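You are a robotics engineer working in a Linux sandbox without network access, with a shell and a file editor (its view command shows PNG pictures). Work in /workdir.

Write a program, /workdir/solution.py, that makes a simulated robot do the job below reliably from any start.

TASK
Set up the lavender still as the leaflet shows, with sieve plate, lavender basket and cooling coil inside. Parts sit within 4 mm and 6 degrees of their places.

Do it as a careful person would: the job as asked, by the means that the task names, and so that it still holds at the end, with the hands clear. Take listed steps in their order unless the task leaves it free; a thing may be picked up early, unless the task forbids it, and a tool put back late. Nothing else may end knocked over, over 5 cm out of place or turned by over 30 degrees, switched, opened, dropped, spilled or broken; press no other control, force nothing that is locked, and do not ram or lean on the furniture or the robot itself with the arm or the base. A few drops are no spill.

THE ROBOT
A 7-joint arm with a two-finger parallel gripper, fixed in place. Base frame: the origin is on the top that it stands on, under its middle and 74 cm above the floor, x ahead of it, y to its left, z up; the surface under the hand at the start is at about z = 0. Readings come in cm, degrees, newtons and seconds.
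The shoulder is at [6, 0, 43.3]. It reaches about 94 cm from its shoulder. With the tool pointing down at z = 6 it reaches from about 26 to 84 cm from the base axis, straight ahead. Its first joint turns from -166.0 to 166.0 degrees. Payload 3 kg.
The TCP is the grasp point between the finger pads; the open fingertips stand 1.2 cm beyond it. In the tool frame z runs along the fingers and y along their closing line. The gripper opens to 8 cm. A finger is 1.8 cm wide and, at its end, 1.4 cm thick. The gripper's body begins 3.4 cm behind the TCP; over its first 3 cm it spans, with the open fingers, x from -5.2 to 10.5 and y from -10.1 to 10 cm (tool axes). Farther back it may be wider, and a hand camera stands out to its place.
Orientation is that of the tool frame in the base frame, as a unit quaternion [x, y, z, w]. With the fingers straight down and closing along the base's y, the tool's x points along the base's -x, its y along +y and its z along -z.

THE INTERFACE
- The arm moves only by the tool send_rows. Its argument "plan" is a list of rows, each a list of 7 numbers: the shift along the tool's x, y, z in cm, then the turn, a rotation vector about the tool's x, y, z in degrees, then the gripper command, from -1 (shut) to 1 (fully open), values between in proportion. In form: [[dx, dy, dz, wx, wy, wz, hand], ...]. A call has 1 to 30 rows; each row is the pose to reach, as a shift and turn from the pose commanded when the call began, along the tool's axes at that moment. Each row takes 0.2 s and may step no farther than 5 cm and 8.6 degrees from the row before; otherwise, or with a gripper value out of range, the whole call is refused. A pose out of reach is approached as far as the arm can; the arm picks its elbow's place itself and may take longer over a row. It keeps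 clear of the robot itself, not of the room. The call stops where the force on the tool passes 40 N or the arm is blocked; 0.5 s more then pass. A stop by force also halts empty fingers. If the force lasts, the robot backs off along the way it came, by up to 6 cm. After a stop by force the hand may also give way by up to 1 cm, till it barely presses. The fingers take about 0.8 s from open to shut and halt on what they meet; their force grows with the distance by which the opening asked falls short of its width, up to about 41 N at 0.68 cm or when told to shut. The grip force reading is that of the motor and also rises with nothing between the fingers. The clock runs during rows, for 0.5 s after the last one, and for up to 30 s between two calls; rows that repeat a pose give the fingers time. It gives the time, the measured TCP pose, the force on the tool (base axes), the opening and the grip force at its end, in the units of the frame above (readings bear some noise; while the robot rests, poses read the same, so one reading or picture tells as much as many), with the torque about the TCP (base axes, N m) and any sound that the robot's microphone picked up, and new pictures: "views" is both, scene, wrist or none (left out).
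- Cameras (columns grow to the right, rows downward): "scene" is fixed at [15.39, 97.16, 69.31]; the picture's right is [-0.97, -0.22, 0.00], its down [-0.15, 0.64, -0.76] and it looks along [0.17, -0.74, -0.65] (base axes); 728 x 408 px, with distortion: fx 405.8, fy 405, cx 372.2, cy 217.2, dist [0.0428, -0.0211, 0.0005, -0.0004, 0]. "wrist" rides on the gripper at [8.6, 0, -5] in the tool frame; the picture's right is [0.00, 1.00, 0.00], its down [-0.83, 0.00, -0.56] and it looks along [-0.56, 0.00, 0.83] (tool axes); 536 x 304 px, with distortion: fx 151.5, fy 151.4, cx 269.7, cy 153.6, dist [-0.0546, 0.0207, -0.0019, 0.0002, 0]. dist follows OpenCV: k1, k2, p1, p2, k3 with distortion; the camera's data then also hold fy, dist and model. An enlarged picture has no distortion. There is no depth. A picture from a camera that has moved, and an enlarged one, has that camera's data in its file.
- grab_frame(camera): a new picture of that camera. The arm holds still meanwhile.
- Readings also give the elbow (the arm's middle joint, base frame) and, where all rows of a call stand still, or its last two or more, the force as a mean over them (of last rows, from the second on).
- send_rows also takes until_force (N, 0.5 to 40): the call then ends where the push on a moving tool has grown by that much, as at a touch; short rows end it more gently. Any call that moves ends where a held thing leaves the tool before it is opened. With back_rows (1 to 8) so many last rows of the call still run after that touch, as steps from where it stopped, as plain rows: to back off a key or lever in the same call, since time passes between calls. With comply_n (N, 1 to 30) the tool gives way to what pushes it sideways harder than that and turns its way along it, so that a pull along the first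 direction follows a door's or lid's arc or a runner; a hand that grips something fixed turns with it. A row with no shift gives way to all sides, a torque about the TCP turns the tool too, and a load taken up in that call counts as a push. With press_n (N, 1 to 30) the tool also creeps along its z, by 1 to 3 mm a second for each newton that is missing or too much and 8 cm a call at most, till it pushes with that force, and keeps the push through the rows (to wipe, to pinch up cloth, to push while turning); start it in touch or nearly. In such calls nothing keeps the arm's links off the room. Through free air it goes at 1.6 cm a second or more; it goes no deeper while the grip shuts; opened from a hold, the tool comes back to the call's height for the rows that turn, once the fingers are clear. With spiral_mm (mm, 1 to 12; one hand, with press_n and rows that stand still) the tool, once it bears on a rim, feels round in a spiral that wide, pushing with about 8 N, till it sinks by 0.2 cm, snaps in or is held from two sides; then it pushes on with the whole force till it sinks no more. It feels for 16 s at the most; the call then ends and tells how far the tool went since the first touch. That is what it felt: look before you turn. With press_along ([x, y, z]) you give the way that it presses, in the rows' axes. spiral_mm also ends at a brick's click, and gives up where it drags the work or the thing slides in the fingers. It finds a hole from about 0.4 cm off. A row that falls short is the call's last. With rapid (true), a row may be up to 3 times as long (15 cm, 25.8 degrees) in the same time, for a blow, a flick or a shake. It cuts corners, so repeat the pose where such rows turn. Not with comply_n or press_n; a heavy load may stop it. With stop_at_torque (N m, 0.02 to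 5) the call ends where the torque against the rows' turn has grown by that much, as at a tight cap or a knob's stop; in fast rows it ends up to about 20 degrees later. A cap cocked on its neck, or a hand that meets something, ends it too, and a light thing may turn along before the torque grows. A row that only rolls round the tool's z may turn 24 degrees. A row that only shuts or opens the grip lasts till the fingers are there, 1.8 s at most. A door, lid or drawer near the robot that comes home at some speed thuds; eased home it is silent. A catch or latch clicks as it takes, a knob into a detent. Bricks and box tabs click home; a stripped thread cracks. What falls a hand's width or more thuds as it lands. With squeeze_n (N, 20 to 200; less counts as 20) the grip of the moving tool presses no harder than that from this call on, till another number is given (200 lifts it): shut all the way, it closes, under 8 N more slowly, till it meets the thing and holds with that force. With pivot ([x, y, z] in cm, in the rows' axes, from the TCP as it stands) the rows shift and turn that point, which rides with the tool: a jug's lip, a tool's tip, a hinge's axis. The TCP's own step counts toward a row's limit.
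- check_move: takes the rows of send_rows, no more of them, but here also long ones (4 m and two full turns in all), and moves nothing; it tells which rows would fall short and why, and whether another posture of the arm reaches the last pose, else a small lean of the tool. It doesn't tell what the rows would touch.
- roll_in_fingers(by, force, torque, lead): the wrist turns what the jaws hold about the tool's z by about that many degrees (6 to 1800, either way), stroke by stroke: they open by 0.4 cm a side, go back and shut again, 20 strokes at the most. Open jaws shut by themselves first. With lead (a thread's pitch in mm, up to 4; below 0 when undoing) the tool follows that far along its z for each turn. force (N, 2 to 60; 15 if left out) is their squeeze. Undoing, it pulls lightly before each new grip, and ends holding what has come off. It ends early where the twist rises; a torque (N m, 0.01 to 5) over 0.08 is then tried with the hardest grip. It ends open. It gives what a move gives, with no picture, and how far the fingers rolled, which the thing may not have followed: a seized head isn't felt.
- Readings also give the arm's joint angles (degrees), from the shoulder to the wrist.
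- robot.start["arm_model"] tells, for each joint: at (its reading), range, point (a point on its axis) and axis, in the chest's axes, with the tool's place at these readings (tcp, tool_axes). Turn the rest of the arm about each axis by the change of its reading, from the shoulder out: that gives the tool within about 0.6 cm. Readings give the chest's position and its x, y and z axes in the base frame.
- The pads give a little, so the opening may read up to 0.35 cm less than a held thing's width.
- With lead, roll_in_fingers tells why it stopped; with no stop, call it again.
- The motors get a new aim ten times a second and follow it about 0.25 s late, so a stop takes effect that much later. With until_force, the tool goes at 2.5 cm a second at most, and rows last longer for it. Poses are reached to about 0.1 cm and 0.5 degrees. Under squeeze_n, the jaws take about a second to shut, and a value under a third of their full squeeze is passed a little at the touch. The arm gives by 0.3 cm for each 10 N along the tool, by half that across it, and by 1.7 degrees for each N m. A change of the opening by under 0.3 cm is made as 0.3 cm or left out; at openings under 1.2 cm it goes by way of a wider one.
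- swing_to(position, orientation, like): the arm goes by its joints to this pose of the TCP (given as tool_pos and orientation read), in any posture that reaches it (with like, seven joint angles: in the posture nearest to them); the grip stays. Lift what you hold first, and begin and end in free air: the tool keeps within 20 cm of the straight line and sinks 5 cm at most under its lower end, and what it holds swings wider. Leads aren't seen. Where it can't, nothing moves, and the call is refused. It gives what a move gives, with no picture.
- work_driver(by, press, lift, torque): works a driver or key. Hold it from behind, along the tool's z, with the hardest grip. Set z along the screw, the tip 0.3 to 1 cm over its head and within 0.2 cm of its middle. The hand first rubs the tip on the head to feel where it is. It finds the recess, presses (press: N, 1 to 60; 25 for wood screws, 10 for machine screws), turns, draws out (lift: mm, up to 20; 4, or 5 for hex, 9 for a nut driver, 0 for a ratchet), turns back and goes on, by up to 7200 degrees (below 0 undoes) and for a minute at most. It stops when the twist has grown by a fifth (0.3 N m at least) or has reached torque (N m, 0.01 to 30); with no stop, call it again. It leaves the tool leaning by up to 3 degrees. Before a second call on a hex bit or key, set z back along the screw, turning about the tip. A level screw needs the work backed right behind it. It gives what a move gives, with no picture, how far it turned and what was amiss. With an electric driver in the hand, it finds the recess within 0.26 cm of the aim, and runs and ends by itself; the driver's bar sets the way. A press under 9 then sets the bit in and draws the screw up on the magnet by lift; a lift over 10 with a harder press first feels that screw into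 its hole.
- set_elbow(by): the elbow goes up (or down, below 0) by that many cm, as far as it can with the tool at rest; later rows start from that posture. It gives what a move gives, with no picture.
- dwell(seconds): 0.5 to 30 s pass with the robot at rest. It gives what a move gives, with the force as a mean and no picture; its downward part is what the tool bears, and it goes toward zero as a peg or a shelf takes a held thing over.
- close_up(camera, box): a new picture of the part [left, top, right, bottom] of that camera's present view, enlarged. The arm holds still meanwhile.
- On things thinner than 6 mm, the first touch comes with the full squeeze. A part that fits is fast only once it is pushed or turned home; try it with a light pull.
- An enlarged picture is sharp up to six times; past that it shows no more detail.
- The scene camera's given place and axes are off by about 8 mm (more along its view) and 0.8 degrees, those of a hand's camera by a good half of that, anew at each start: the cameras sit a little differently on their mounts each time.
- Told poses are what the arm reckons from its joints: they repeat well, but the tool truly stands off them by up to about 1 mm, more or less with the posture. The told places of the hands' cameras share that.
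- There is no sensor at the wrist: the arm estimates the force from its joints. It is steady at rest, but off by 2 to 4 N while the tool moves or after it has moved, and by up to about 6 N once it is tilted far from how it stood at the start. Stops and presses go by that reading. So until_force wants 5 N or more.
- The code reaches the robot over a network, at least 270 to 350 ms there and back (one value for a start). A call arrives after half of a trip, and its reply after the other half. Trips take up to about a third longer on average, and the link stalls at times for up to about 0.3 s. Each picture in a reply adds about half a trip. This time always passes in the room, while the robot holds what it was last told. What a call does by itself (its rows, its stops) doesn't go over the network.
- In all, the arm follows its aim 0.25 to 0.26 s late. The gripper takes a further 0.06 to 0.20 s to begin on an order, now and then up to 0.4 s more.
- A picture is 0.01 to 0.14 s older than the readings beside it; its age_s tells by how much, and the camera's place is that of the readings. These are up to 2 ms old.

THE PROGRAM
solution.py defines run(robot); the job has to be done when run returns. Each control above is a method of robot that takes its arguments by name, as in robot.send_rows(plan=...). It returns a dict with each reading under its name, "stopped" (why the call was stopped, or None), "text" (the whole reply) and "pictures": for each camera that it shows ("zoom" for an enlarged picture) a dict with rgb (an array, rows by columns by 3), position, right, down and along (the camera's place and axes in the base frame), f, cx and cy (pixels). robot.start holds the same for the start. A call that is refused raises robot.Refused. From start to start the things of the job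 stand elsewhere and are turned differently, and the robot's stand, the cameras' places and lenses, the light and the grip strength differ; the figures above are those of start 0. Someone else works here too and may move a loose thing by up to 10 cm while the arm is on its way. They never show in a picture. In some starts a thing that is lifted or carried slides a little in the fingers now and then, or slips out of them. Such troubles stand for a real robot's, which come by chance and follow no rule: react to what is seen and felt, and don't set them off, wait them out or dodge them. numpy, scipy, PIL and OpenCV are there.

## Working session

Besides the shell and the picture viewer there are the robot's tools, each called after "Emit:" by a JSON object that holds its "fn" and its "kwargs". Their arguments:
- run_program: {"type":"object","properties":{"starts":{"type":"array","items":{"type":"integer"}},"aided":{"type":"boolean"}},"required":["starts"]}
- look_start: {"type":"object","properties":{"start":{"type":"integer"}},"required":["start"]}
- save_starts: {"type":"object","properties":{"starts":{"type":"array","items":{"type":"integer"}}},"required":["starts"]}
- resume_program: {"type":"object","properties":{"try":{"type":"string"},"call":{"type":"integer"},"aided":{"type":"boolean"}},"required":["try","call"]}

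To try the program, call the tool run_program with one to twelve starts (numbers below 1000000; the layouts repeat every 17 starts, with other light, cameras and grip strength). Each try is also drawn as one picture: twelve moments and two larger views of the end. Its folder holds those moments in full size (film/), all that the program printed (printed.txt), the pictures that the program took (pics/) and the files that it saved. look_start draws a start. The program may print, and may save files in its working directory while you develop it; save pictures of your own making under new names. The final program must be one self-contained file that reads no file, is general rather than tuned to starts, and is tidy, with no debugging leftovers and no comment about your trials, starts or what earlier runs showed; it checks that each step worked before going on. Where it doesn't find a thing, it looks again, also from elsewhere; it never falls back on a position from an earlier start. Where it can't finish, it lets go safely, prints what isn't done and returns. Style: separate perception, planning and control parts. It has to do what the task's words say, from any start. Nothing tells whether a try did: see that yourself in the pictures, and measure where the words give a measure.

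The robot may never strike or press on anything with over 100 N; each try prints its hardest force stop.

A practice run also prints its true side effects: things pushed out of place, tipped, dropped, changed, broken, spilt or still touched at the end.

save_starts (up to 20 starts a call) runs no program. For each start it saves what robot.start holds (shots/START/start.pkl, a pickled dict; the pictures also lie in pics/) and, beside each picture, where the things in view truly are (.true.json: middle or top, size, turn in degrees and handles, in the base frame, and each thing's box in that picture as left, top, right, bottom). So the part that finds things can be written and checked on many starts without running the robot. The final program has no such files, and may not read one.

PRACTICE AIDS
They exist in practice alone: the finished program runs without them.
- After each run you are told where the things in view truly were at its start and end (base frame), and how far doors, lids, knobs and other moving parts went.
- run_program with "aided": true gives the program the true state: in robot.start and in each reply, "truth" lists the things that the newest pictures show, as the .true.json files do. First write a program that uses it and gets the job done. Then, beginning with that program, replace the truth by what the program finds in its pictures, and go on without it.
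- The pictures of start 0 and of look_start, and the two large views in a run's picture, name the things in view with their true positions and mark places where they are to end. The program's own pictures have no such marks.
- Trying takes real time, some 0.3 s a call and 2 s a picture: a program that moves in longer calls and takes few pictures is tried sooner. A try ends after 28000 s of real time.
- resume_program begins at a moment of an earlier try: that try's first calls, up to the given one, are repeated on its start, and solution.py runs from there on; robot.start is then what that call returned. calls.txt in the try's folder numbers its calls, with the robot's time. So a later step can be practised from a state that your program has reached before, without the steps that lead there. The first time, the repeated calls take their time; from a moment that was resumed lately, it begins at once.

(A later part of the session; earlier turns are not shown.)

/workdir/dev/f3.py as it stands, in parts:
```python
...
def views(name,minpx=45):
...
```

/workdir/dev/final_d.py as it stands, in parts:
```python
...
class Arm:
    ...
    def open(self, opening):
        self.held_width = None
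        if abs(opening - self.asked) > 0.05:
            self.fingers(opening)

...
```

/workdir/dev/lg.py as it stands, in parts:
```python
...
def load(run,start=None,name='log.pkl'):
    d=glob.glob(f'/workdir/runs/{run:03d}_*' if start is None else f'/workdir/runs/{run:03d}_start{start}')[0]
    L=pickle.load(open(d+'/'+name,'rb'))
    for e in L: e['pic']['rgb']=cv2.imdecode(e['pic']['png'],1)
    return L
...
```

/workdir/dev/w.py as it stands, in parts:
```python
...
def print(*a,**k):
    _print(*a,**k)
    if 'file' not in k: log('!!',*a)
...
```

```bash
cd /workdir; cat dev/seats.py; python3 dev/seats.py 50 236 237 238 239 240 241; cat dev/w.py
```

```text
"""seats.py RUN START.. : the close-ups taken after each release, from a plain run -> v/a.png"""
import sys,re,glob,cv2,numpy as np
rows=[]
for s in sys.argv[2:]:
    d=glob.glob('/workdir/runs/%03d_start%s'%(int(sys.argv[1]),s))[0]
    calls=[l.split()[-1] for l in open(d+'/calls.txt') if l.strip()]
    code=''.join({'close_up':'c','send_rows':'r','swing_to':'s','check_move':'k'}.get(c,'x') for c in calls)
    pics=sorted(glob.glob(d+'/pics/*zoom.png'),key=lambda p:int(p.split('/')[-1].split('_')[0]))
    assert len(pics)==code.count('c'),(len(pics),code.count('c'))
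    tiles=[]
    for m in re.finditer(r'(?=(crcrr+c[rk]+c))',code):
        n=m.start()+len(m.group(1))
        im=cv2.imread(pics[code[:n].count('c')-1]); h,w=im.shape[:2]
        im=cv2.resize(im[:,(w-h)//2:(w+h)//2],(150,150),interpolation=cv2.INTER_AREA)
        cv2.putText(im,'%s:%d'%(s,n),(2,11),0,0.4,(0,255,255),1); tiles.append(im)
    tiles+=[np.zeros((150,150,3),np.uint8)]*(-len(tiles)%9)
    rows+=[np.hstack(tiles[k:k+9]) for k in range(0,len(tiles),9)]
cv2.imwrite('/workdir/v/a.png',np.vstack(rows))
# ---------------- development wrapper: logs only ----------------
import pickle, time, traceback, os
np.set_printoptions(precision=2,suppress=True,linewidth=200)
LOGF=open('log.txt','w'); VIEWS=[]; T0=time.time()
def log(*a): print('%4d %4.0fs'%(PX.n,time.time()-T0),*a,file=LOGF,flush=True)
class Proxy:
    def __init__(s,r,start): s.r=r; s.start=start; s.Refused=r.Refused; s.n=0; s.truth={}; s.last=[]; s.force=None
    def __getattr__(s,name):
        f=getattr(s.r,name)
        def call(**k):
            s.n+=1
            try: rep=f(**k)
            except s.r.Refused as e: log('REFUSED',name,str(e)[:30],A.arm.joints.round(),np.round(k.get('like',0))); raise
            s.force=rep.get('force',s.force)
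            if rep.get('truth'):
                s.last=rep['truth']
                for t in rep['truth']: s.truth[t['name']]=t
            if rep.get('stopped'): log('  stop',name,str(rep['stopped']).replace('the force on the tool changed by as much as was asked','touch')[:160 if 'as was asked' not in str(rep['stopped']) else 26],rep.get('force'),rep.get('tool_pos'))
            for line in rep['text'].split('\n'):
                if line.startswith(('sound','heard')) : log('  ',line[:100])
            if name=='check_move' and 'every row' not in rep['text']: log('  check',rep['text'][:200])
            return rep
        return call
def err(t):
    c=[u for u in PX.last if u['name'].endswith(t.name)]
    if not c or t.pose is None: return '-'
    P=apply(t.pose,t.kind.body.corners); m=t.middle if abs(t.pose[2,2])<.99 or t.kind.period else (P.min(0)+P.max(0))/2
    u=min(c,key=lambda u:np.linalg.norm(m-u['centre']))
    return 'err%s tilt %.1f/%s'%((m-u['centre']).round(2),angle_between(t.pose[:3,2],UP),u['tilt'])+(' yaw%.1f'%wrap(heading(t.pose[:3,0])-u['yaw'],t.kind.period) if t.kind.period else '')
def hook(cls,name,after=None,before=None):
    f=getattr(cls,name)
    def g(self,*a,**k):
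        if before: before(self,*a,**k)
        t=time.time(); r=f(self,*a,**k)
        if after: after(self,r,time.time()-t,*a,**k)
        return r
    setattr(cls,name,g)
def snap(sc): return [(t.name,None if t.pose is None else t.pose.copy(),t.seated) for t in [sc.stand,*sc.parts,*sc.others]]
def on_tile(e,v,dt,*a,**k):
    if VIEWS: VIEWS[-1].setdefault('after',snap(A.scene))
    VIEWS.append(dict(n=PX.n,png=cv2.imencode('.png',v.rgb)[1],told=v.told,f=v.f,centre=v.centre,tool=v.tool,opening=e.arm.opening,mount=e.optics.mount,gain=e.optics.gain,before=snap(A.scene),truth=PX.last,joints=e.arm.joints))
hook(Eyes,'tile',on_tile)
FITS=[]
hook(Search,'fitted',lambda s,r,dt,*a,**k: FITS.append(int(100*r.score)))
def on_refit(sc,r,dt,views,t,*a):
    VIEWS[-1].setdefault('refit',[]).append((t.name,t.pose.copy(),r))
    if len(views)<4: log('    refit',t.name,'s%.2f'%r,err(t))
hook(Scene,'refit',on_refit)
hook(Scene,'touch_up',lambda sc,r,dt,v,t: log('    support',t.name,FITS[-1],err(t)))
hook(Scene,'move',None,lambda sc,t,p: log('  MOVED',t.name,'from',t.middle,'to',apply(p,t.kind.body.middle)))
hook(Scene,'examine',lambda sc,r,dt,v,t: (VIEWS[-1].update(after=snap(sc)),log('  EXAMINE',t.name,r,len(v),'views best',max(FITS[-30:],default=0),t.middle,err(t),'%.0fs'%dt)),lambda *a: FITS.clear())
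hook(Scene,'guesses',lambda sc,r,dt,v,t,c,rad: rad>10 and log('  GUESSES',t.name,rad,[('%.2f'%f.score,apply(f.pose,t.kind.body.middle).round().tolist()) for f in r[:3]],'%.0fs'%dt))
hook(Arm,'feel_in',lambda a,r,dt,f: log('  FEEL',a.tool[:3,3]),lambda a,f: log('  feel from',a.tool[:3,3]))
hook(Scene,'sits',lambda sc,r,dt,v,t: (VIEWS[-1].update(after=snap(sc)),log('  sits' if r else '  NOT SITS',FITS[-3:],err(t),'rel',t.pose[:3,3]-sc.seat_of(t)[:3,3])))
hook(Scene,'follow',lambda sc,r,dt,v,t,*a: log('  FOLLOW',t.name,r,t.middle,err(t),'%.0fs'%dt))
def on_obs(a,r,dt,part,sup=(),*x,**k):
    VIEWS[-1].update(after=snap(a.scene),held=part.name)
    d=inverse(a.intended.tool)@a.grasp.tool; e=''
    if sup or k:
        s=part.kind.spun(a.scene.seat_of(part),part.pose); e='toseat %s %.1f'%(part.pose[:3,3]-s[:3,3],gap(s,part.pose)[1])
    log('  held',FITS[:5],'shift',d[:3,3],vector_of(d[:3,:3]).round(1),err(part),e,'w%.2f'%a.arm.opening,'F',PX.force)
hook(Assembler,'observe',on_obs,lambda *a,**k: FITS.clear())
def tilt_of(T): return angle_between(T[:3,2],-UP)
def on_plan(a,p,dt,part): log(' NOPLAN','%.0fs'%dt) if p is None else log(' plan',part.name,'c%.1f(%.1f %.1f)'%(p.cost,p.pick.cost,p.place.cost),'grasp',p.grasp.tool[:3,3],'w',p.grasp.width,'tilts %.0f %.0f'%(tilt_of(p.pick.pose@p.grasp.tool),tilt_of(p.place.pose@p.grasp.tool)),'open',p.pick.opening,p.place.opening,'depth',p.pick.depth,p.place.depth,'%.0fs'%dt)
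hook(Assembler,'plan',on_plan)
hook(Planner,'nudge',lambda p,r,dt,*a: log(' NUDGE',r and (r.tool[:3,3],r.way,tilt_of(r.tool)),'%.0fs'%dt))
hook(Assembler,'insert',None,lambda a,part,v,s: log(' insert' if s else ' PARK',part.name,'c%.1f'%v.cost,v.pose[:3,3],'tilt %.0f'%tilt_of(v.pose@a.grasp.tool),v.joints.round()))
hook(Scout,'travel',lambda s,r,dt,j,*a: np.abs(s.arm.joints-j).max()>6 and log('  posture off',s.arm.joints-j))
hook(Arm,'fingers',lambda a,r,dt,o,**k: not k and abs(a.opening-o)>0.1 and log('  OPENING asked %.2f got %.2f'%(o,a.opening)))
hook(Assembler,'leave',lambda a,r,dt,p,v: log('  left stayed/came',FITS[:2],'open %.2f'%v.opening),lambda *a: FITS.clear())
hook(Scout,'find',None,lambda s,p: log(' FIND',p.name))
def on_survey(s,r,dt):
    sc=s.scene; m=sc.optics.mount; PX.last=list(PX.truth.values())
    log('survey mount',m[:3,3],vector_of(m[:3,:3]),'missing',[t.name for t in sc.missing()])
    for t in sc.things(): log('    ',t.name,t.middle,err(t))
hook(Scout,'survey',on_survey)
def before_install(a,part):
    pickle.dump(dict(start=PX.start,table=a.scene.table,things=snap(a.scene),gain=a.scene.optics.gain,mount=a.scene.optics.mount,asked=a.arm.asked),open('state_%s.pkl'%part.name.replace(' ','_'),'wb'))
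    log('=====',part.name)
hook(Assembler,'install',None,before_install)
_print=print
def print(*a,**k):
    _print(*a,**k)
    if 'file' not in k: log('!!',*a)
KINDS={k.name:k for k in (PARTS_BOARD,LEAFLET,PLANT,PHIAL,WALL)}
RESUME=None; UNTIL=None; START=None
try: exec(open('/workdir/dev/cfg.py').read())
except OSError: pass
_run=run; _init=Assembler.__init__
def init(self,robot):
    global A
    A=self; _init(self,robot)
    if RESUME:
        sc=self.scene; sc.optics.gain,sc.optics.mount=S['gain'],S['mount']
        for n,p,seated in S['things']:
            if n in sc.named: sc.named[n].pose,sc.named[n].seated=p,seated
            else: sc.others.append(Thing(KINDS[n],p))
        sc.table=S['table']
        self.arm.read(robot.dwell(seconds=0.5)); self.arm.asked=S['asked']; self.scout.survey=lambda: None
    if START: self.arm.read(robot.dwell(seconds=0.5))
    f=self.install
    def inst(part):
        if part.name==UNTIL: raise KeyboardInterrupt
        if not part.seated: f(part)
    self.install=inst
Assembler.__init__=init
def run(robot):
    global PX,S
    if RESUME: S=pickle.load(open(RESUME,'rb'))
    PX=Proxy(robot,S['start'] if RESUME else pickle.load(open(START,'rb')) if START else {k:v for k,v in robot.start.items()})
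    try: _run(PX)
    except KeyboardInterrupt: pass
    except Exception: print(traceback.format_exc()[-900:])
    finally:
        if VIEWS: VIEWS[-1].setdefault('after',snap(A.scene))
        pickle.dump(VIEWS,open('views.pkl','wb'))
# practice only: let parts topple, to exercise the recovery
TOPPLE=globals().get('TOPPLE',{}); _place=Assembler.place; _done=set()
def place(self,part):
    import zlib
    rng=np.random.default_rng(zlib.crc32((os.path.basename(os.getcwd())+part.name).encode()))
    if part.name not in _done and rng.uniform()<next((p for n,p in TOPPLE.items() if n in part.name),0):
        _done.add(part.name); P=self.scout.planner(part); k=part.kind; part.pose=self.arm.tool@inverse(self.grasp.tool)
        spots=[apply(g.pose,k.body.middle)*(1,1,0) for g in P.parking(k,[],part.pose,0)][::6][:2]
        for tilt in (rng.choice([60,80,100]),60,40,20):
            goals=[Goal(moved(p,s+UP*h),0.0) for h in (1,4,8) for s in spots for p in rng.permutation(k.attitudes(tilt*rng.choice([-1,1]),60))]
            v=P.placing(k,goals,self.grasp,12)
            if v:
                self.scout.travel(v.joints,part,load_of(k,self.grasp)); self.arm.slide(v.pose@self.grasp.tool,5,10.0)
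                log('!! TOPPLE',part.name,tilt,v.pose[:3,3]); self.arm.open(min(self.grasp.width+3,8)); self.way_out=[moved(self.arm.tool,v.route.empty)]
                raise Slipped('toppled')
    return _place(self,part)
Assembler.place=place
```

View /workdir/v/a.png

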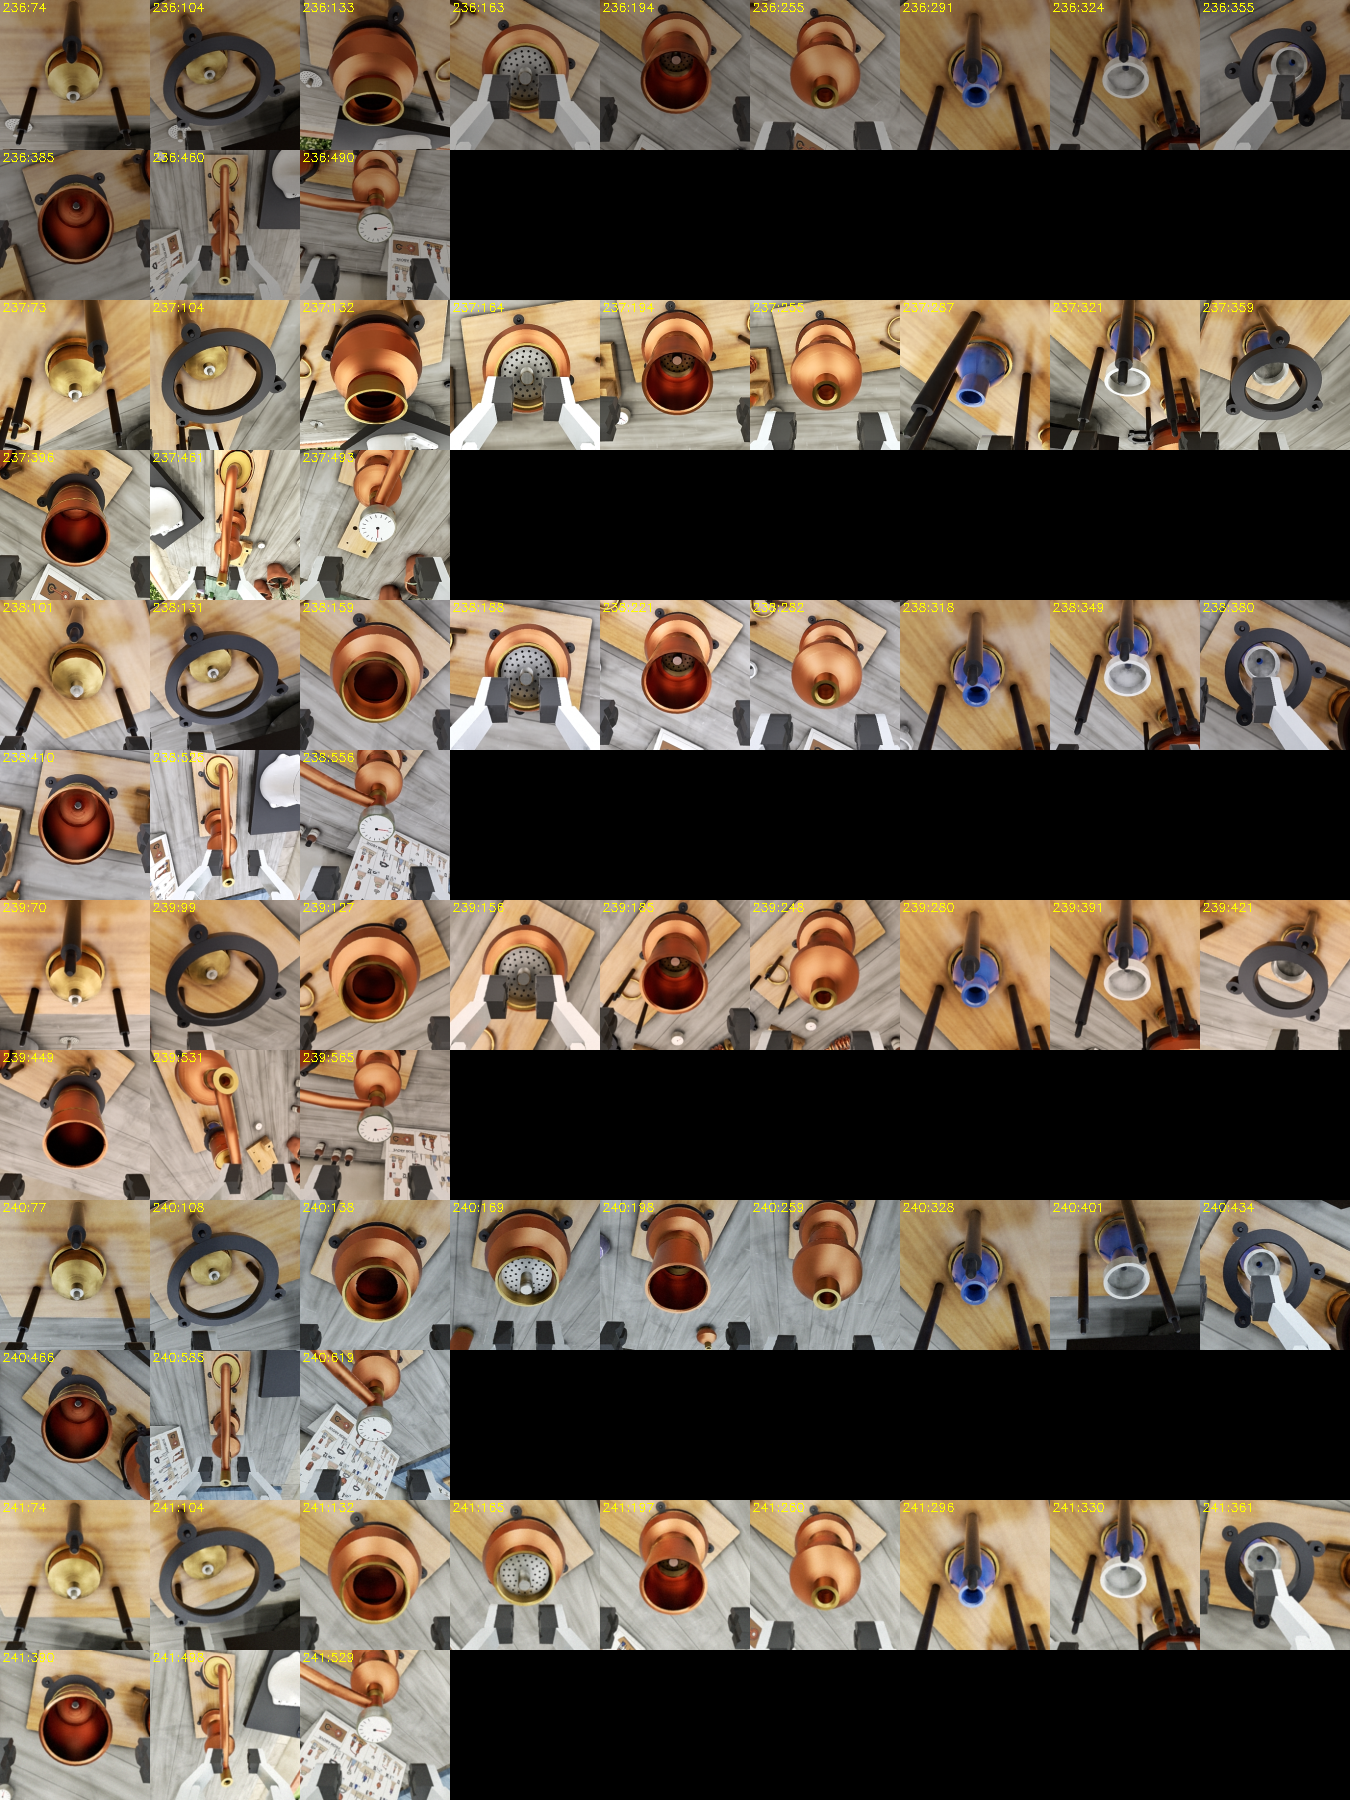

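```bash
cd /workdir && ls runs/*/views.pkl | wc -l; cat > dev/stack.py <<'E'
"""stack.py : true end offsets of the stacked parts from the stand's axes, from the wrapper's logs"""
import pickle,glob,sys,numpy as np
np.set_printoptions(precision=2,suppress=True,linewidth=200)
rows=[]
for p in sorted(glob.glob('/workdir/runs/*/views.pkl')):
    if int(p.split('/')[-2][:3])<int(sys.argv[1]): continue
    try: V=pickle.load(open(p,'rb'))
    except Exception as e: continue
    T={}
    for v in V:
        for t in v['truth'] or []: T[t['name']]=t
    if 'thermometer' not in T or abs(T['thermometer']['centre'][2]-33.1)>.2: continue
    s=T['still stand']; a=np.radians(s['yaw']); R=np.array([[np.cos(a),np.sin(a)],[-np.sin(a),np.cos(a)]])
    o={n:R@(np.array(T[n]['centre'][:2])-s['centre'][:2])-(x,0) for n,x in (('spirit burner',-7),('boiler',-7),('short column',-7),('onion dome',-7),('thermometer',-7),('blue flask',9),('funnel',9),('tall cooler',9),('cooling coil',9),('swan neck',1.05))}
    rows.append([np.linalg.norm(v) for v in o.values()])
    print(p.split('/')[-2],s['centre'],s['yaw'],np.array(rows[-1]),o['thermometer'],flush=True)
rows=np.array(rows); print(list(o)); print('rms',np.sqrt((rows**2).mean(0))); print('max',rows.max(0))
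E
python3 dev/stack.py 28
```

```text
72
028_start18 [25.3, -31.0, 6.7] -94.0 [0.11 0.08 0.08 0.12 0.08 0.15 0.22 0.13 0.13 0.09] [0.08 0.02]
028_start20 [28.3, 15.7, 6.7] -74.0 [0.15 0.08 0.08 0.17 0.18 0.19 0.19 0.05 0.05 0.14] [-0.12 -0.14]
028_start22 [33.6, -8.6, 6.7] -132.0 [0.1  0.02 0.02 0.02 0.1  0.22 0.22 0.17 0.17 0.1 ] [0.07 0.08]
028_start31 [27.2, 19.2, 6.7] -93.0 [0.07 0.07 0.03 0.03 0.13 0.17 0.19 0.12 0.03 0.07] [-0.02  0.13]
028_start43 [27.1, -12.3, 6.7] -137.0 [0.03 0.03 0.08 0.12 0.03 0.06 0.06 0.19 0.1  0.07] [-0.   -0.03]
028_start44 [35.0, 7.9, 6.7] -174.0 [0.08 0.09 0.09 0.17 0.17 0.15 0.15 0.07 0.07 0.12] [-0.06 -0.16]
028_start51 [27.9, 8.0, 6.7] -90.0 [0.   0.   0.   0.1  0.14 0.   0.   0.14 0.14 0.05] [ 0.1 -0.1]
031_start119 [27.9, 8.0, 6.7] -90.0 [0.1  0.1  0.1  0.1  0.1  0.1  0.1  0.14 0.14 0.05] [0.1 0. ]
031_start131 [27.6, 25.3, 6.7] -91.0 [0.1  0.1  0.1  0.1  0.16 0.04 0.11 0.11 0.11 0.17] [-0.1  -0.12]
032_start136 [27.9, 8.0, 6.7] -90.0 [0.1  0.1  0.   0.   0.   0.   0.   0.1  0.1  0.05] [0. 0.]
032_start138 [26.4, 23.7, 6.7] -92.0 [0.14 0.06 0.04 0.04 0.04 0.1  0.1  0.1  0.1  0.08] [-0.   -0.04]
032_start139 [28.3, 15.7, 6.7] -74.0 [0.04 0.17 0.21 0.17 0.17 0.05 0.05 0.05 0.05 0.09] [-0.02 -0.17]
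032_start143 [28.9, -14.6, 6.7] -134.0 [0.17 0.14 0.14 0.19 0.14 0.05 0.05 0.09 0.09 0.14] [-0.07  0.12]
033_start154 [25.3, -31.0, 6.7] -94.0 [0.14 0.08 0.08 0.02 0.02 0.08 0.08 0.13 0.13 0.09] [-0.02  0.01]
033_start158 [33.6, -8.6, 6.7] -131.0 [0.08 0.11 0.11 0.16 0.24 0.13 0.09 0.13 0.13 0.21] [-0.22  0.08]
033_start159 [26.3, 7.7, 6.7] -88.0 [0.04 0.11 0.04 0.04 0.04 0.09 0.09 0.02 0.02 0.08] [-0.    0.04]
033_start161 [27.0, -11.1, 6.7] -137.0 [0.11 0.03 0.03 0.13 0.13 0.14 0.14 0.14 0.14 0.22] [-0.07 -0.11]
033_start163 [35.0, 7.9, 6.7] -174.0 [0.05 0.08 0.08 0.09 0.09 0.07 0.08 0.07 0.07 0.06] [ 0.05 -0.07]
034_start164 [28.5, 8.1, 6.7] -92.0 [0.04 0.17 0.04 0.17 0.17 0.02 0.02 0.02 0.02 0.08] [ 0.1  -0.14]
034_start165 [27.6, 25.3, 6.7] -91.0 [0.08 0.13 0.13 0.13 0.13 0.04 0.11 0.11 0.11 0.15] [-0.1   0.08]
034_start166 [26.6, -12.6, 6.7] -136.0 [0.05 0.07 0.07 0.14 0.14 0.05 0.05 0.09 0.09 0.14] [-0.07 -0.12]
034_start168 [27.8, 11.4, 6.7] -90.0 [0.   0.14 0.14 0.14 0.1  0.14 0.28 0.22 0.22 0.11] [0.  0.1]
034_start169 [28.6, -15.1, 6.7] 52.0 [0.19 0.09 0.19 0.19 0.19 0.04 0.04 0.17 0.17 0.25] [-0.1   0.16]
034_start173 [28.3, 15.7, 6.7] -74.0 [0.17 0.1  0.1  0.1  0.1  0.13 0.13 0.13 0.13 0.21] [-0.09 -0.05]
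044_start216 [27.6, 25.4, 6.7] -91.0 [0.02 0.08 0.13 0.1  0.13 0.11 0.11 0.14 0.14 0.17] [-0.1   0.08]
044_start224 [28.3, 15.7, 6.7] -74.0 [0.04 0.04 0.04 0.04 0.04 0.05 0.13 0.13 0.13 0.01] [0.04 0.02]
049_start230 [27.1, -12.3, 6.7] -137.0 [0.08 0.03 0.08 0.08 0.08 0.04 0.06 0.04 0.04 0.04] [0.06 0.04]
049_start231 [35.0, 7.9, 6.7] -174.0 [0.14 0.08 0.15 0.05 0.08 0.15 0.21 0.06 0.06 0.05] [-0.05 -0.06]
049_start232 [28.5, 8.1, 6.7] -92.0 [0.04 0.11 0.11 0.11 0.18 0.1  0.1  0.13 0.13 0.22] [-0.1  -0.15]
049_start235 [27.2, 19.2, 6.7] -93.0 [0.07 0.03 0.03 0.03 0.03 0.17 0.17 0.07 0.07 0.07] [-0.01  0.03]
['spirit burner', 'boiler', 'short column', 'onion dome', 'thermometer', 'blue flask', 'funnel', 'tall cooler', 'cooling coil', 'swan neck']
rms [0.1  0.09 0.1  0.12 0.13 0.11 0.13 0.12 0.11 0.13]
max [0.19 0.17 0.21 0.19 0.24 0.22 0.28 0.22 0.22 0.25]
```

Emit:
{"fn": "run_program", "kwargs": {"starts": [242,243,244,245,246,247]}}

```text
start 242: the program ran to its end; ended at 908 s after 533 calls; force stops 0; side effects: none; picture: runs/051_start242/film.png
truly, at the start (base frame, cm): still stand middle [41.0, -5.7, 6.7], turned 169.0 degrees; spirit burner middle [16.1, 31.6, 2.3], turned -142.0 degrees; large ring middle [23.4, 18.0, 0.5], turned -87.0 degrees; boiler middle [41.6, 19.3, 3.9], turned -75.0 degrees; sieve plate middle [21.3, 53.4, 1.2], turned 36.0 degrees; short column middle [40.2, 36.1, 3.8], turned 30.0 degrees; lavender basket middle [26.3, 30.5, 3.6], turned -95.0 degrees; onion dome middle [37.6, 53.2, 3.5], turned 164.0 degrees; blue flask middle [13.4, -50.8, 2.6], turned 78.0 degrees; funnel middle [26.2, -40.6, 1.8], turned 127.0 degrees; small ring middle [16.5, -26.8, 0.5], turned -55.0 degrees; tall cooler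 middle [31.2, -50.1, 5.0], turned 36.0 degrees; cooling coil middle [35.0, -25.0, 7.0], turned -90.0 degrees; swan neck middle [42.0, -32.0, 5.7], turned -90.0 degrees; thermometer middle [47.0, -30.2, 1.4], turned -88.0 degrees; oil phial middle [66.5, -2.0, 4.0], turned -84.0 degrees
truly, at the end (base frame, cm): still stand middle [41.0, -5.7, 6.7], turned 169.0 degrees; large ring middle [47.7, -7.7, 8.5], turned 169.0 degrees; boiler middle [48.0, -7.0, 12.0], turned -105.0 degrees; short column middle [48.0, -6.9, 18.6], turned -19.0 degrees; onion dome middle [48.0, -6.9, 24.8], turned 97.0 degrees; blue flask middle [32.1, -4.0, 4.8], turned 157.0 degrees; small ring middle [32.8, -3.8, 12.5], turned -71.0 degrees; tall cooler middle [32.1, -4.0, 17.1], turned 145.0 degrees; cooling coil middle [32.1, -4.0, 17.5], turned -38.0 degrees; swan neck middle [40.1, -5.5, 28.2], turned 169.0 degrees; thermometer middle [48.0, -6.9, 33.1], turned 169.0 degrees
lavender basket: it has left the fingers
thermometer: a swing was refused: it found no way there; nothing moved
The still is set up.

start 243: the program ran to its end; ended at 1005 s after 575 calls; force stops 0; side effects: none; picture: runs/051_start243/film.png
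truly, at the start (base frame, cm): still stand middle [33.6, -8.6, 6.7], turned -131.0 degrees; spirit burner middle [74.6, 13.6, 2.3], turned -84.0 degrees; large ring middle [51.4, -19.2, 0.5], turned 138.0 degrees; boiler middle [56.5, 7.5, 3.9], turned -114.0 degrees; sieve plate middle [36.0, 15.4, 1.2], turned -39.0 degrees; short column middle [66.5, 22.5, 3.8], turned -58.0 degrees; lavender basket middle [40.2, 32.0, 3.6], turned -28.0 degrees; onion dome middle [59.8, 34.2, 3.5], turned 25.0 degrees; funnel middle [39.7, -26.5, 1.8], turned 101.0 degrees; small ring middle [13.1, -22.6, 0.5], turned -127.0 degrees; tall cooler middle [-3.0, -42.7, 5.0], turned 131.0 degrees; cooling coil middle [21.2, -28.3, 7.0], turned -135.0 degrees; swan neck middle [21.2, -38.2, 5.7], turned -135.0 degrees; thermometer middle [26.6, -39.9, 1.4], turned -107.0 degrees; leaflet middle [79.5, -5.2, 13.3], turned -134.0 degrees; oil phial middle [59.8, -34.3, 4.0], turned -129.0 degrees
truly, at the end (base frame, cm): still stand middle [33.6, -8.6, 6.7], turned -132.0 degrees; large ring middle [38.8, -3.8, 8.5], turned -132.0 degrees; boiler middle [38.4, -3.3, 12.0], turned 135.0 degrees; short column middle [38.4, -3.3, 18.6], turned 70.0 degrees; onion dome middle [38.5, -3.4, 24.8], turned -19.0 degrees; blue flask middle [27.7, -15.4, 4.8], turned -106.0 degrees; small ring middle [27.8, -14.7, 12.5], turned -11.0 degrees; tall cooler middle [27.6, -15.3, 17.1], turned 179.0 degrees; cooling coil middle [27.6, -15.3, 17.5], turned -101.0 degrees; swan neck middle [33.1, -9.3, 28.2], turned -132.0 degrees; thermometer middle [38.5, -3.4, 33.1], turned -133.0 degrees
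short column: it has left the fingers
The still is set up.

start 244: the program ran to its end; ended at 1302 s after 770 calls; force stops 0; side effects: none; picture: runs/051_start244/film.png
truly, at the start (base frame, cm): still stand middle [26.3, 7.7, 6.7], turned -88.0 degrees; spirit burner middle [3.7, 31.7, 2.3], turned -6.0 degrees; large ring middle [22.3, 34.4, 0.5], turned 4.0 degrees; boiler middle [40.6, 33.7, 3.9], turned 167.0 degrees; sieve plate middle [34.3, 44.2, 1.2], turned 6.0 degrees; short column middle [34.6, 60.7, 3.8], turned 77.0 degrees; lavender basket middle [21.1, 47.9, 3.6], turned 75.0 degrees; onion dome middle [20.6, 61.4, 3.5], turned -135.0 degrees; blue flask middle [15.5, -14.5, 2.6], turned -69.0 degrees; funnel middle [49.7, -10.2, 1.8], turned 27.0 degrees; small ring middle [25.7, -21.4, 0.5], turned -86.0 degrees; cooling coil middle [47.5, 12.4, 2.3], turned -46.0 degrees; swan neck middle [42.1, -26.7, 5.7], turned -89.0 degrees; thermometer middle [48.7, -29.8, 1.4], turned 155.0 degrees; lavender plant middle [63.7, -25.5, 15.9], turned -90.0 degrees; oil phial middle [64.5, -4.0, 4.0], turned -70.0 degrees
truly, at the end (base frame, cm): still stand middle [32.4, 8.7, 6.7], turned -88.0 degrees; large ring middle [32.9, 15.8, 8.5], turned -88.0 degrees; boiler middle [32.3, 15.8, 12.0], turned -2.0 degrees; short column middle [32.3, 15.8, 18.6], turned 49.0 degrees; onion dome middle [32.3, 15.8, 24.8], turned -171.0 degrees; blue flask middle [32.7, -0.3, 4.8], turned -160.0 degrees; small ring middle [32.3, -0.9, 12.5], turned 152.0 degrees; tall cooler middle [32.6, -0.3, 17.1], turned 15.0 degrees; cooling coil middle [32.6, -0.3, 17.5], turned -171.0 degrees; swan neck middle [32.5, 7.7, 28.2],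 turned -89.0 degrees; thermometer middle [32.4, 15.7, 33.1], turned -88.0 degrees
cooling coil: it had to be put down tilted, and may have settled otherwise
cooling coil: it has moved in the fingers, or its seat has
cooling coil: the hand's way is blocked
cooling coil: the hand's way is blocked
cooling coil: the hand's way is blocked
cooling coil: it stopped 2.2 cm from its place
cooling coil: the hand's way is blocked
cooling coil: the hand's way is blocked
cooling coil: the hand's way is blocked
cooling coil: a swing was refused: it found no way there; nothing moved
cooling coil: the hand's way is blocked
cooling coil: it stopped 2.2 cm from its place
cooling coil: it stopped 2.1 cm from its place
The still is set up.

start 245: the program ran to its end; ended at 1056 s after 597 calls; force stops 1, the hardest at 40 N; side effects: none; picture: runs/051_start245/film.png
truly, at the start (base frame, cm): still stand middle [28.9, -14.6, 6.7], turned -134.0 degrees; spirit burner middle [64.3, 8.6, 2.3], turned -145.0 degrees; large ring middle [46.8, 4.4, 0.5], turned -138.0 degrees; boiler middle [58.1, -3.1, 3.9], turned -137.0 degrees; sieve plate middle [31.9, 18.9, 1.2], turned 172.0 degrees; short column middle [57.6, 14.3, 3.8], turned 116.0 degrees; lavender basket middle [26.6, 6.7, 3.6], turned 35.0 degrees; onion dome middle [45.5, 30.3, 3.5], turned 149.0 degrees; blue flask middle [3.4, -17.5, 2.6], turned -145.0 degrees; funnel middle [33.7, -39.5, 1.8], turned -178.0 degrees; small ring middle [7.1, -31.0, 0.5], turned -170.0 degrees; cooling coil middle [41.1, -37.0, 2.2], turned 129.0 degrees; swan neck middle [17.3, -50.5, 5.7], turned -121.0 degrees; oil phial middle [52.7, -41.4, 4.0], turned -129.0 degrees; oil phial middle [49.5, -46.0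, 4.0], turned -149.0 degrees; oil phial middle [42.8, -48.4, 4.0], turned -115.0 degrees
truly, at the end (base frame, cm): still stand middle [28.9, -14.6, 6.7], turned -134.0 degrees; large ring middle [33.1, -9.7, 8.5], turned 106.0 degrees; boiler middle [33.8, -9.6, 12.0], turned 59.0 degrees; short column middle [33.7, -9.6, 18.6], turned 62.0 degrees; onion dome middle [33.8, -9.5, 24.8], turned 51.0 degrees; blue flask middle [22.6, -21.1, 4.8], turned 90.0 degrees; small ring middle [21.9, -21.3, 12.5], turned 106.0 degrees; tall cooler middle [22.6, -21.1, 17.1], turned -25.0 degrees; cooling coil middle [22.6, -21.1, 17.5], turned -101.0 degrees; swan neck middle [28.2, -15.3, 28.2], turned -134.0 degrees; thermometer middle [33.8, -9.6, 33.1], turned -135.0 degrees
cooling coil: it is not clearly seen in its seat
thermometer: it has left the fingers
thermometer: it had to be put down tilted, and may have settled otherwise
The still is set up.

start 246: the program ran to its end; ended at 1000 s after 537 calls; force stops 0; side effects: none; picture: runs/051_start246/film.png
truly, at the start (base frame, cm): still stand middle [27.0, -11.0, 6.7], turned -137.0 degrees; spirit burner middle [17.3, 5.6, 2.3], turned 60.0 degrees; large ring middle [35.0, 31.9, 0.5], turned 53.0 degrees; boiler middle [59.1, -0.7, 3.9], turned -139.0 degrees; sieve plate middle [64.6, 25.1, 1.2], turned -175.0 degrees; short column middle [71.2, 18.5, 3.8], turned -105.0 degrees; lavender basket middle [25.8, 24.5, 3.6], turned -108.0 degrees; onion dome middle [51.6, 14.5, 3.5], turned 27.0 degrees; funnel middle [35.7, -38.2, 1.8], turned 84.0 degrees; small ring middle [42.9, -21.8, 0.5], turned -69.0 degrees; tall cooler middle [-0.4, -40.1, 5.0], turned 13.0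 degrees; cooling coil middle [6.1, -27.5, 2.3], turned -44.0 degrees; swan neck middle [17.4, -46.4, 5.7], turned -123.0 degrees; thermometer middle [-13.9, -47.6, 1.4], turned 20.0 degrees; oil phial middle [42.8, -48.4, 4.0], turned -115.0 degrees; oil phial middle [52.7, -41.4, 4.0], turned -129.0 degrees
truly, at the end (base frame, cm): still stand middle [27.0, -11.0, 6.7], turned -137.0 degrees; spirit burner middle [32.1, -6.4, 4.5], turned -78.0 degrees; large ring middle [32.4, -5.6, 8.5], turned -18.0 degrees; boiler middle [32.1, -6.2, 12.0], turned -86.0 degrees; short column middle [32.1, -6.2, 18.6], turned -161.0 degrees; onion dome middle [32.1, -6.2, 24.8], turned -11.0 degrees; blue flask middle [20.3, -17.1, 4.8], turned 142.0 degrees; funnel middle [20.3, -17.2, 7.8], turned -174.0 degrees; small ring middle [20.8, -17.6, 12.5], turned -137.0 degrees; tall cooler middle [20.2, -17.1, 17.1], turned 86.0 degrees; cooling coil middle [20.2, -17.1, 17.5], turned -157.0 degrees; swan neck middle [26.2, -11.6, 28.2], turned -138.0 degrees; thermometer middle [32.0, -6.1, 33.1], turned -137.0 degrees
spirit burner: the hand's way is blocked
spirit burner: the hand's way is blocked
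spirit burner: the hand's way is blocked
The still is set up.

start 247: the program ran to its end; ended at 1096 s after 587 calls; force stops 0; side effects: none; picture: runs/051_start247/film.png
truly, at the start (base frame, cm): still stand middle [27.1, -12.3, 6.7], turned -137.0 degrees; spirit burner middle [19.0, 13.2, 2.3], turned 165.0 degrees; large ring middle [46.2, 4.8, 0.5], turned -135.0 degrees; boiler middle [56.1, -3.5, 3.9], turned -135.0 degrees; sieve plate middle [25.5, 24.8, 1.2], turned -143.0 degrees; short column middle [54.1, 32.2, 3.8], turned -87.0 degrees; lavender basket middle [37.3, 11.4, 3.6], turned 141.0 degrees; onion dome middle [68.8, 6.0, 3.5], turned 127.0 degrees; funnel middle [22.2, -46.9, 1.8], turned 119.0 degrees; small ring middle [1.1, -26.3, 0.5], turned -135.0 degrees; cooling coil middle [35.9, -32.6, 2.3], turned -112.0 degrees; swan neck middle [14.2, -45.3, 5.7], turned -135.0 degrees; oil phial middle [42.8, -48.4, 4.0], turned -115.0 degrees; lavender plant middle [27.0, -63.0, 15.9], turned -135.0 degrees; oil phial middle [49.5, -46.0, 4.0], turned -149.0 degrees; parts board middle [11.7, -42.8, 2.9], turned -135.0 degrees
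truly, at the end (base frame, cm): still stand middle [27.1, -12.3, 6.7], turned -137.0 degrees; large ring middle [32.4, -6.9, 8.5], turned -17.0 degrees; boiler middle [32.2, -7.6, 12.0], turned 148.0 degrees; short column middle [32.2, -7.6, 18.6], turned -134.0 degrees; onion dome middle [32.3, -7.6, 24.8], turned 106.0 degrees; blue flask middle [20.6, -18.5, 4.8], turned 163.0 degrees; small ring middle [21.0, -19.0, 12.5], turned -137.0 degrees; tall cooler middle [20.7, -18.6, 17.1], turned -125.0 degrees; cooling coil middle [20.6, -18.5, 17.5], turned 126.0 degrees; swan neck middle [26.5, -13.0, 28.2], turned -137.0 degrees; thermometer middle [32.3, -7.5, 33.1], turned -137.0 degrees
sieve plate: it has left the fingers
sieve plate: it is not under the hand
sieve plate: it has left the fingers
cooling coil: it is not clearly seen in its seat
The still is set up.
```

```bash
cd /workdir; python3 dev/seats.py 51 242 243 244 245 246 247; cp v/a.png v/b.png; cat dev/basket.py; python3 dev/basket.py 51 242 243 244 245 246 247; cp v/a.png v/c.png; python3 dev/basket.py 50 236 237 238 239 240 241; python3 -c "
import cv2,numpy as np
a,b=cv2.imread('v/a.png'),cv2.imread('v/c.png'); w=max(a.shape[1],b.shape[1])
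cv2.imwrite('v/a.png',np.vstack([np.pad(x,((0,0),(0,w-x.shape[1]),(0,0))) for x in (a,b)]))"
```

```text
"""basket.py RUN START.. : the close-ups between the column's seating and the dome's -> v/a.png"""
import sys,re,glob,cv2,numpy as np
rows=[]
for s in sys.argv[2:]:
    d=glob.glob('/workdir/runs/%03d_start%s'%(int(sys.argv[1]),s))[0]
    calls=[l.split()[-1] for l in open(d+'/calls.txt') if l.strip()]
    code=''.join({'close_up':'c','send_rows':'r','swing_to':'s','check_move':'k'}.get(c,'x') for c in calls)
    pics=sorted(glob.glob(d+'/pics/*zoom.png'),key=lambda p:int(p.split('/')[-1].split('_')[0]))
    old={m.start()+len(m.group(1)) for m in re.finditer(r'(?=(crcrr+c[rk]+c))',code)}
    ns=sorted({m.start()+len(m.group(1)) for m in re.finditer(r'(?=(crcrr+c[rk]*c))',code)}-old)
    tiles=[]
    for n in ns[:4]:
        im=cv2.imread(pics[code[:n].count('c')-1]); h,w=im.shape[:2]
        im=cv2.resize(im[:,(w-h)//2:(w+h)//2],(230,230),interpolation=cv2.INTER_AREA)
        cv2.putText(im,'%s:%d'%(s,n),(2,11),0,0.4,(0,255,255),1); tiles.append(im)
    print(s,ns)
    rows.append(np.vstack(tiles+[np.zeros((230,230,3),np.uint8)]*(4-len(tiles))))
cv2.imwrite('/workdir/v/a.png',np.hstack(rows))
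242 [262, 454]
243 [275, 506]
244 [621, 686]
245 [221, 435]
246 [267, 463]
247 [297, 500]
236 [223, 422]
237 [225, 429]
238 [250, 485]
239 [217, 488]
240 [230, 544]
241 [230, 459]
```

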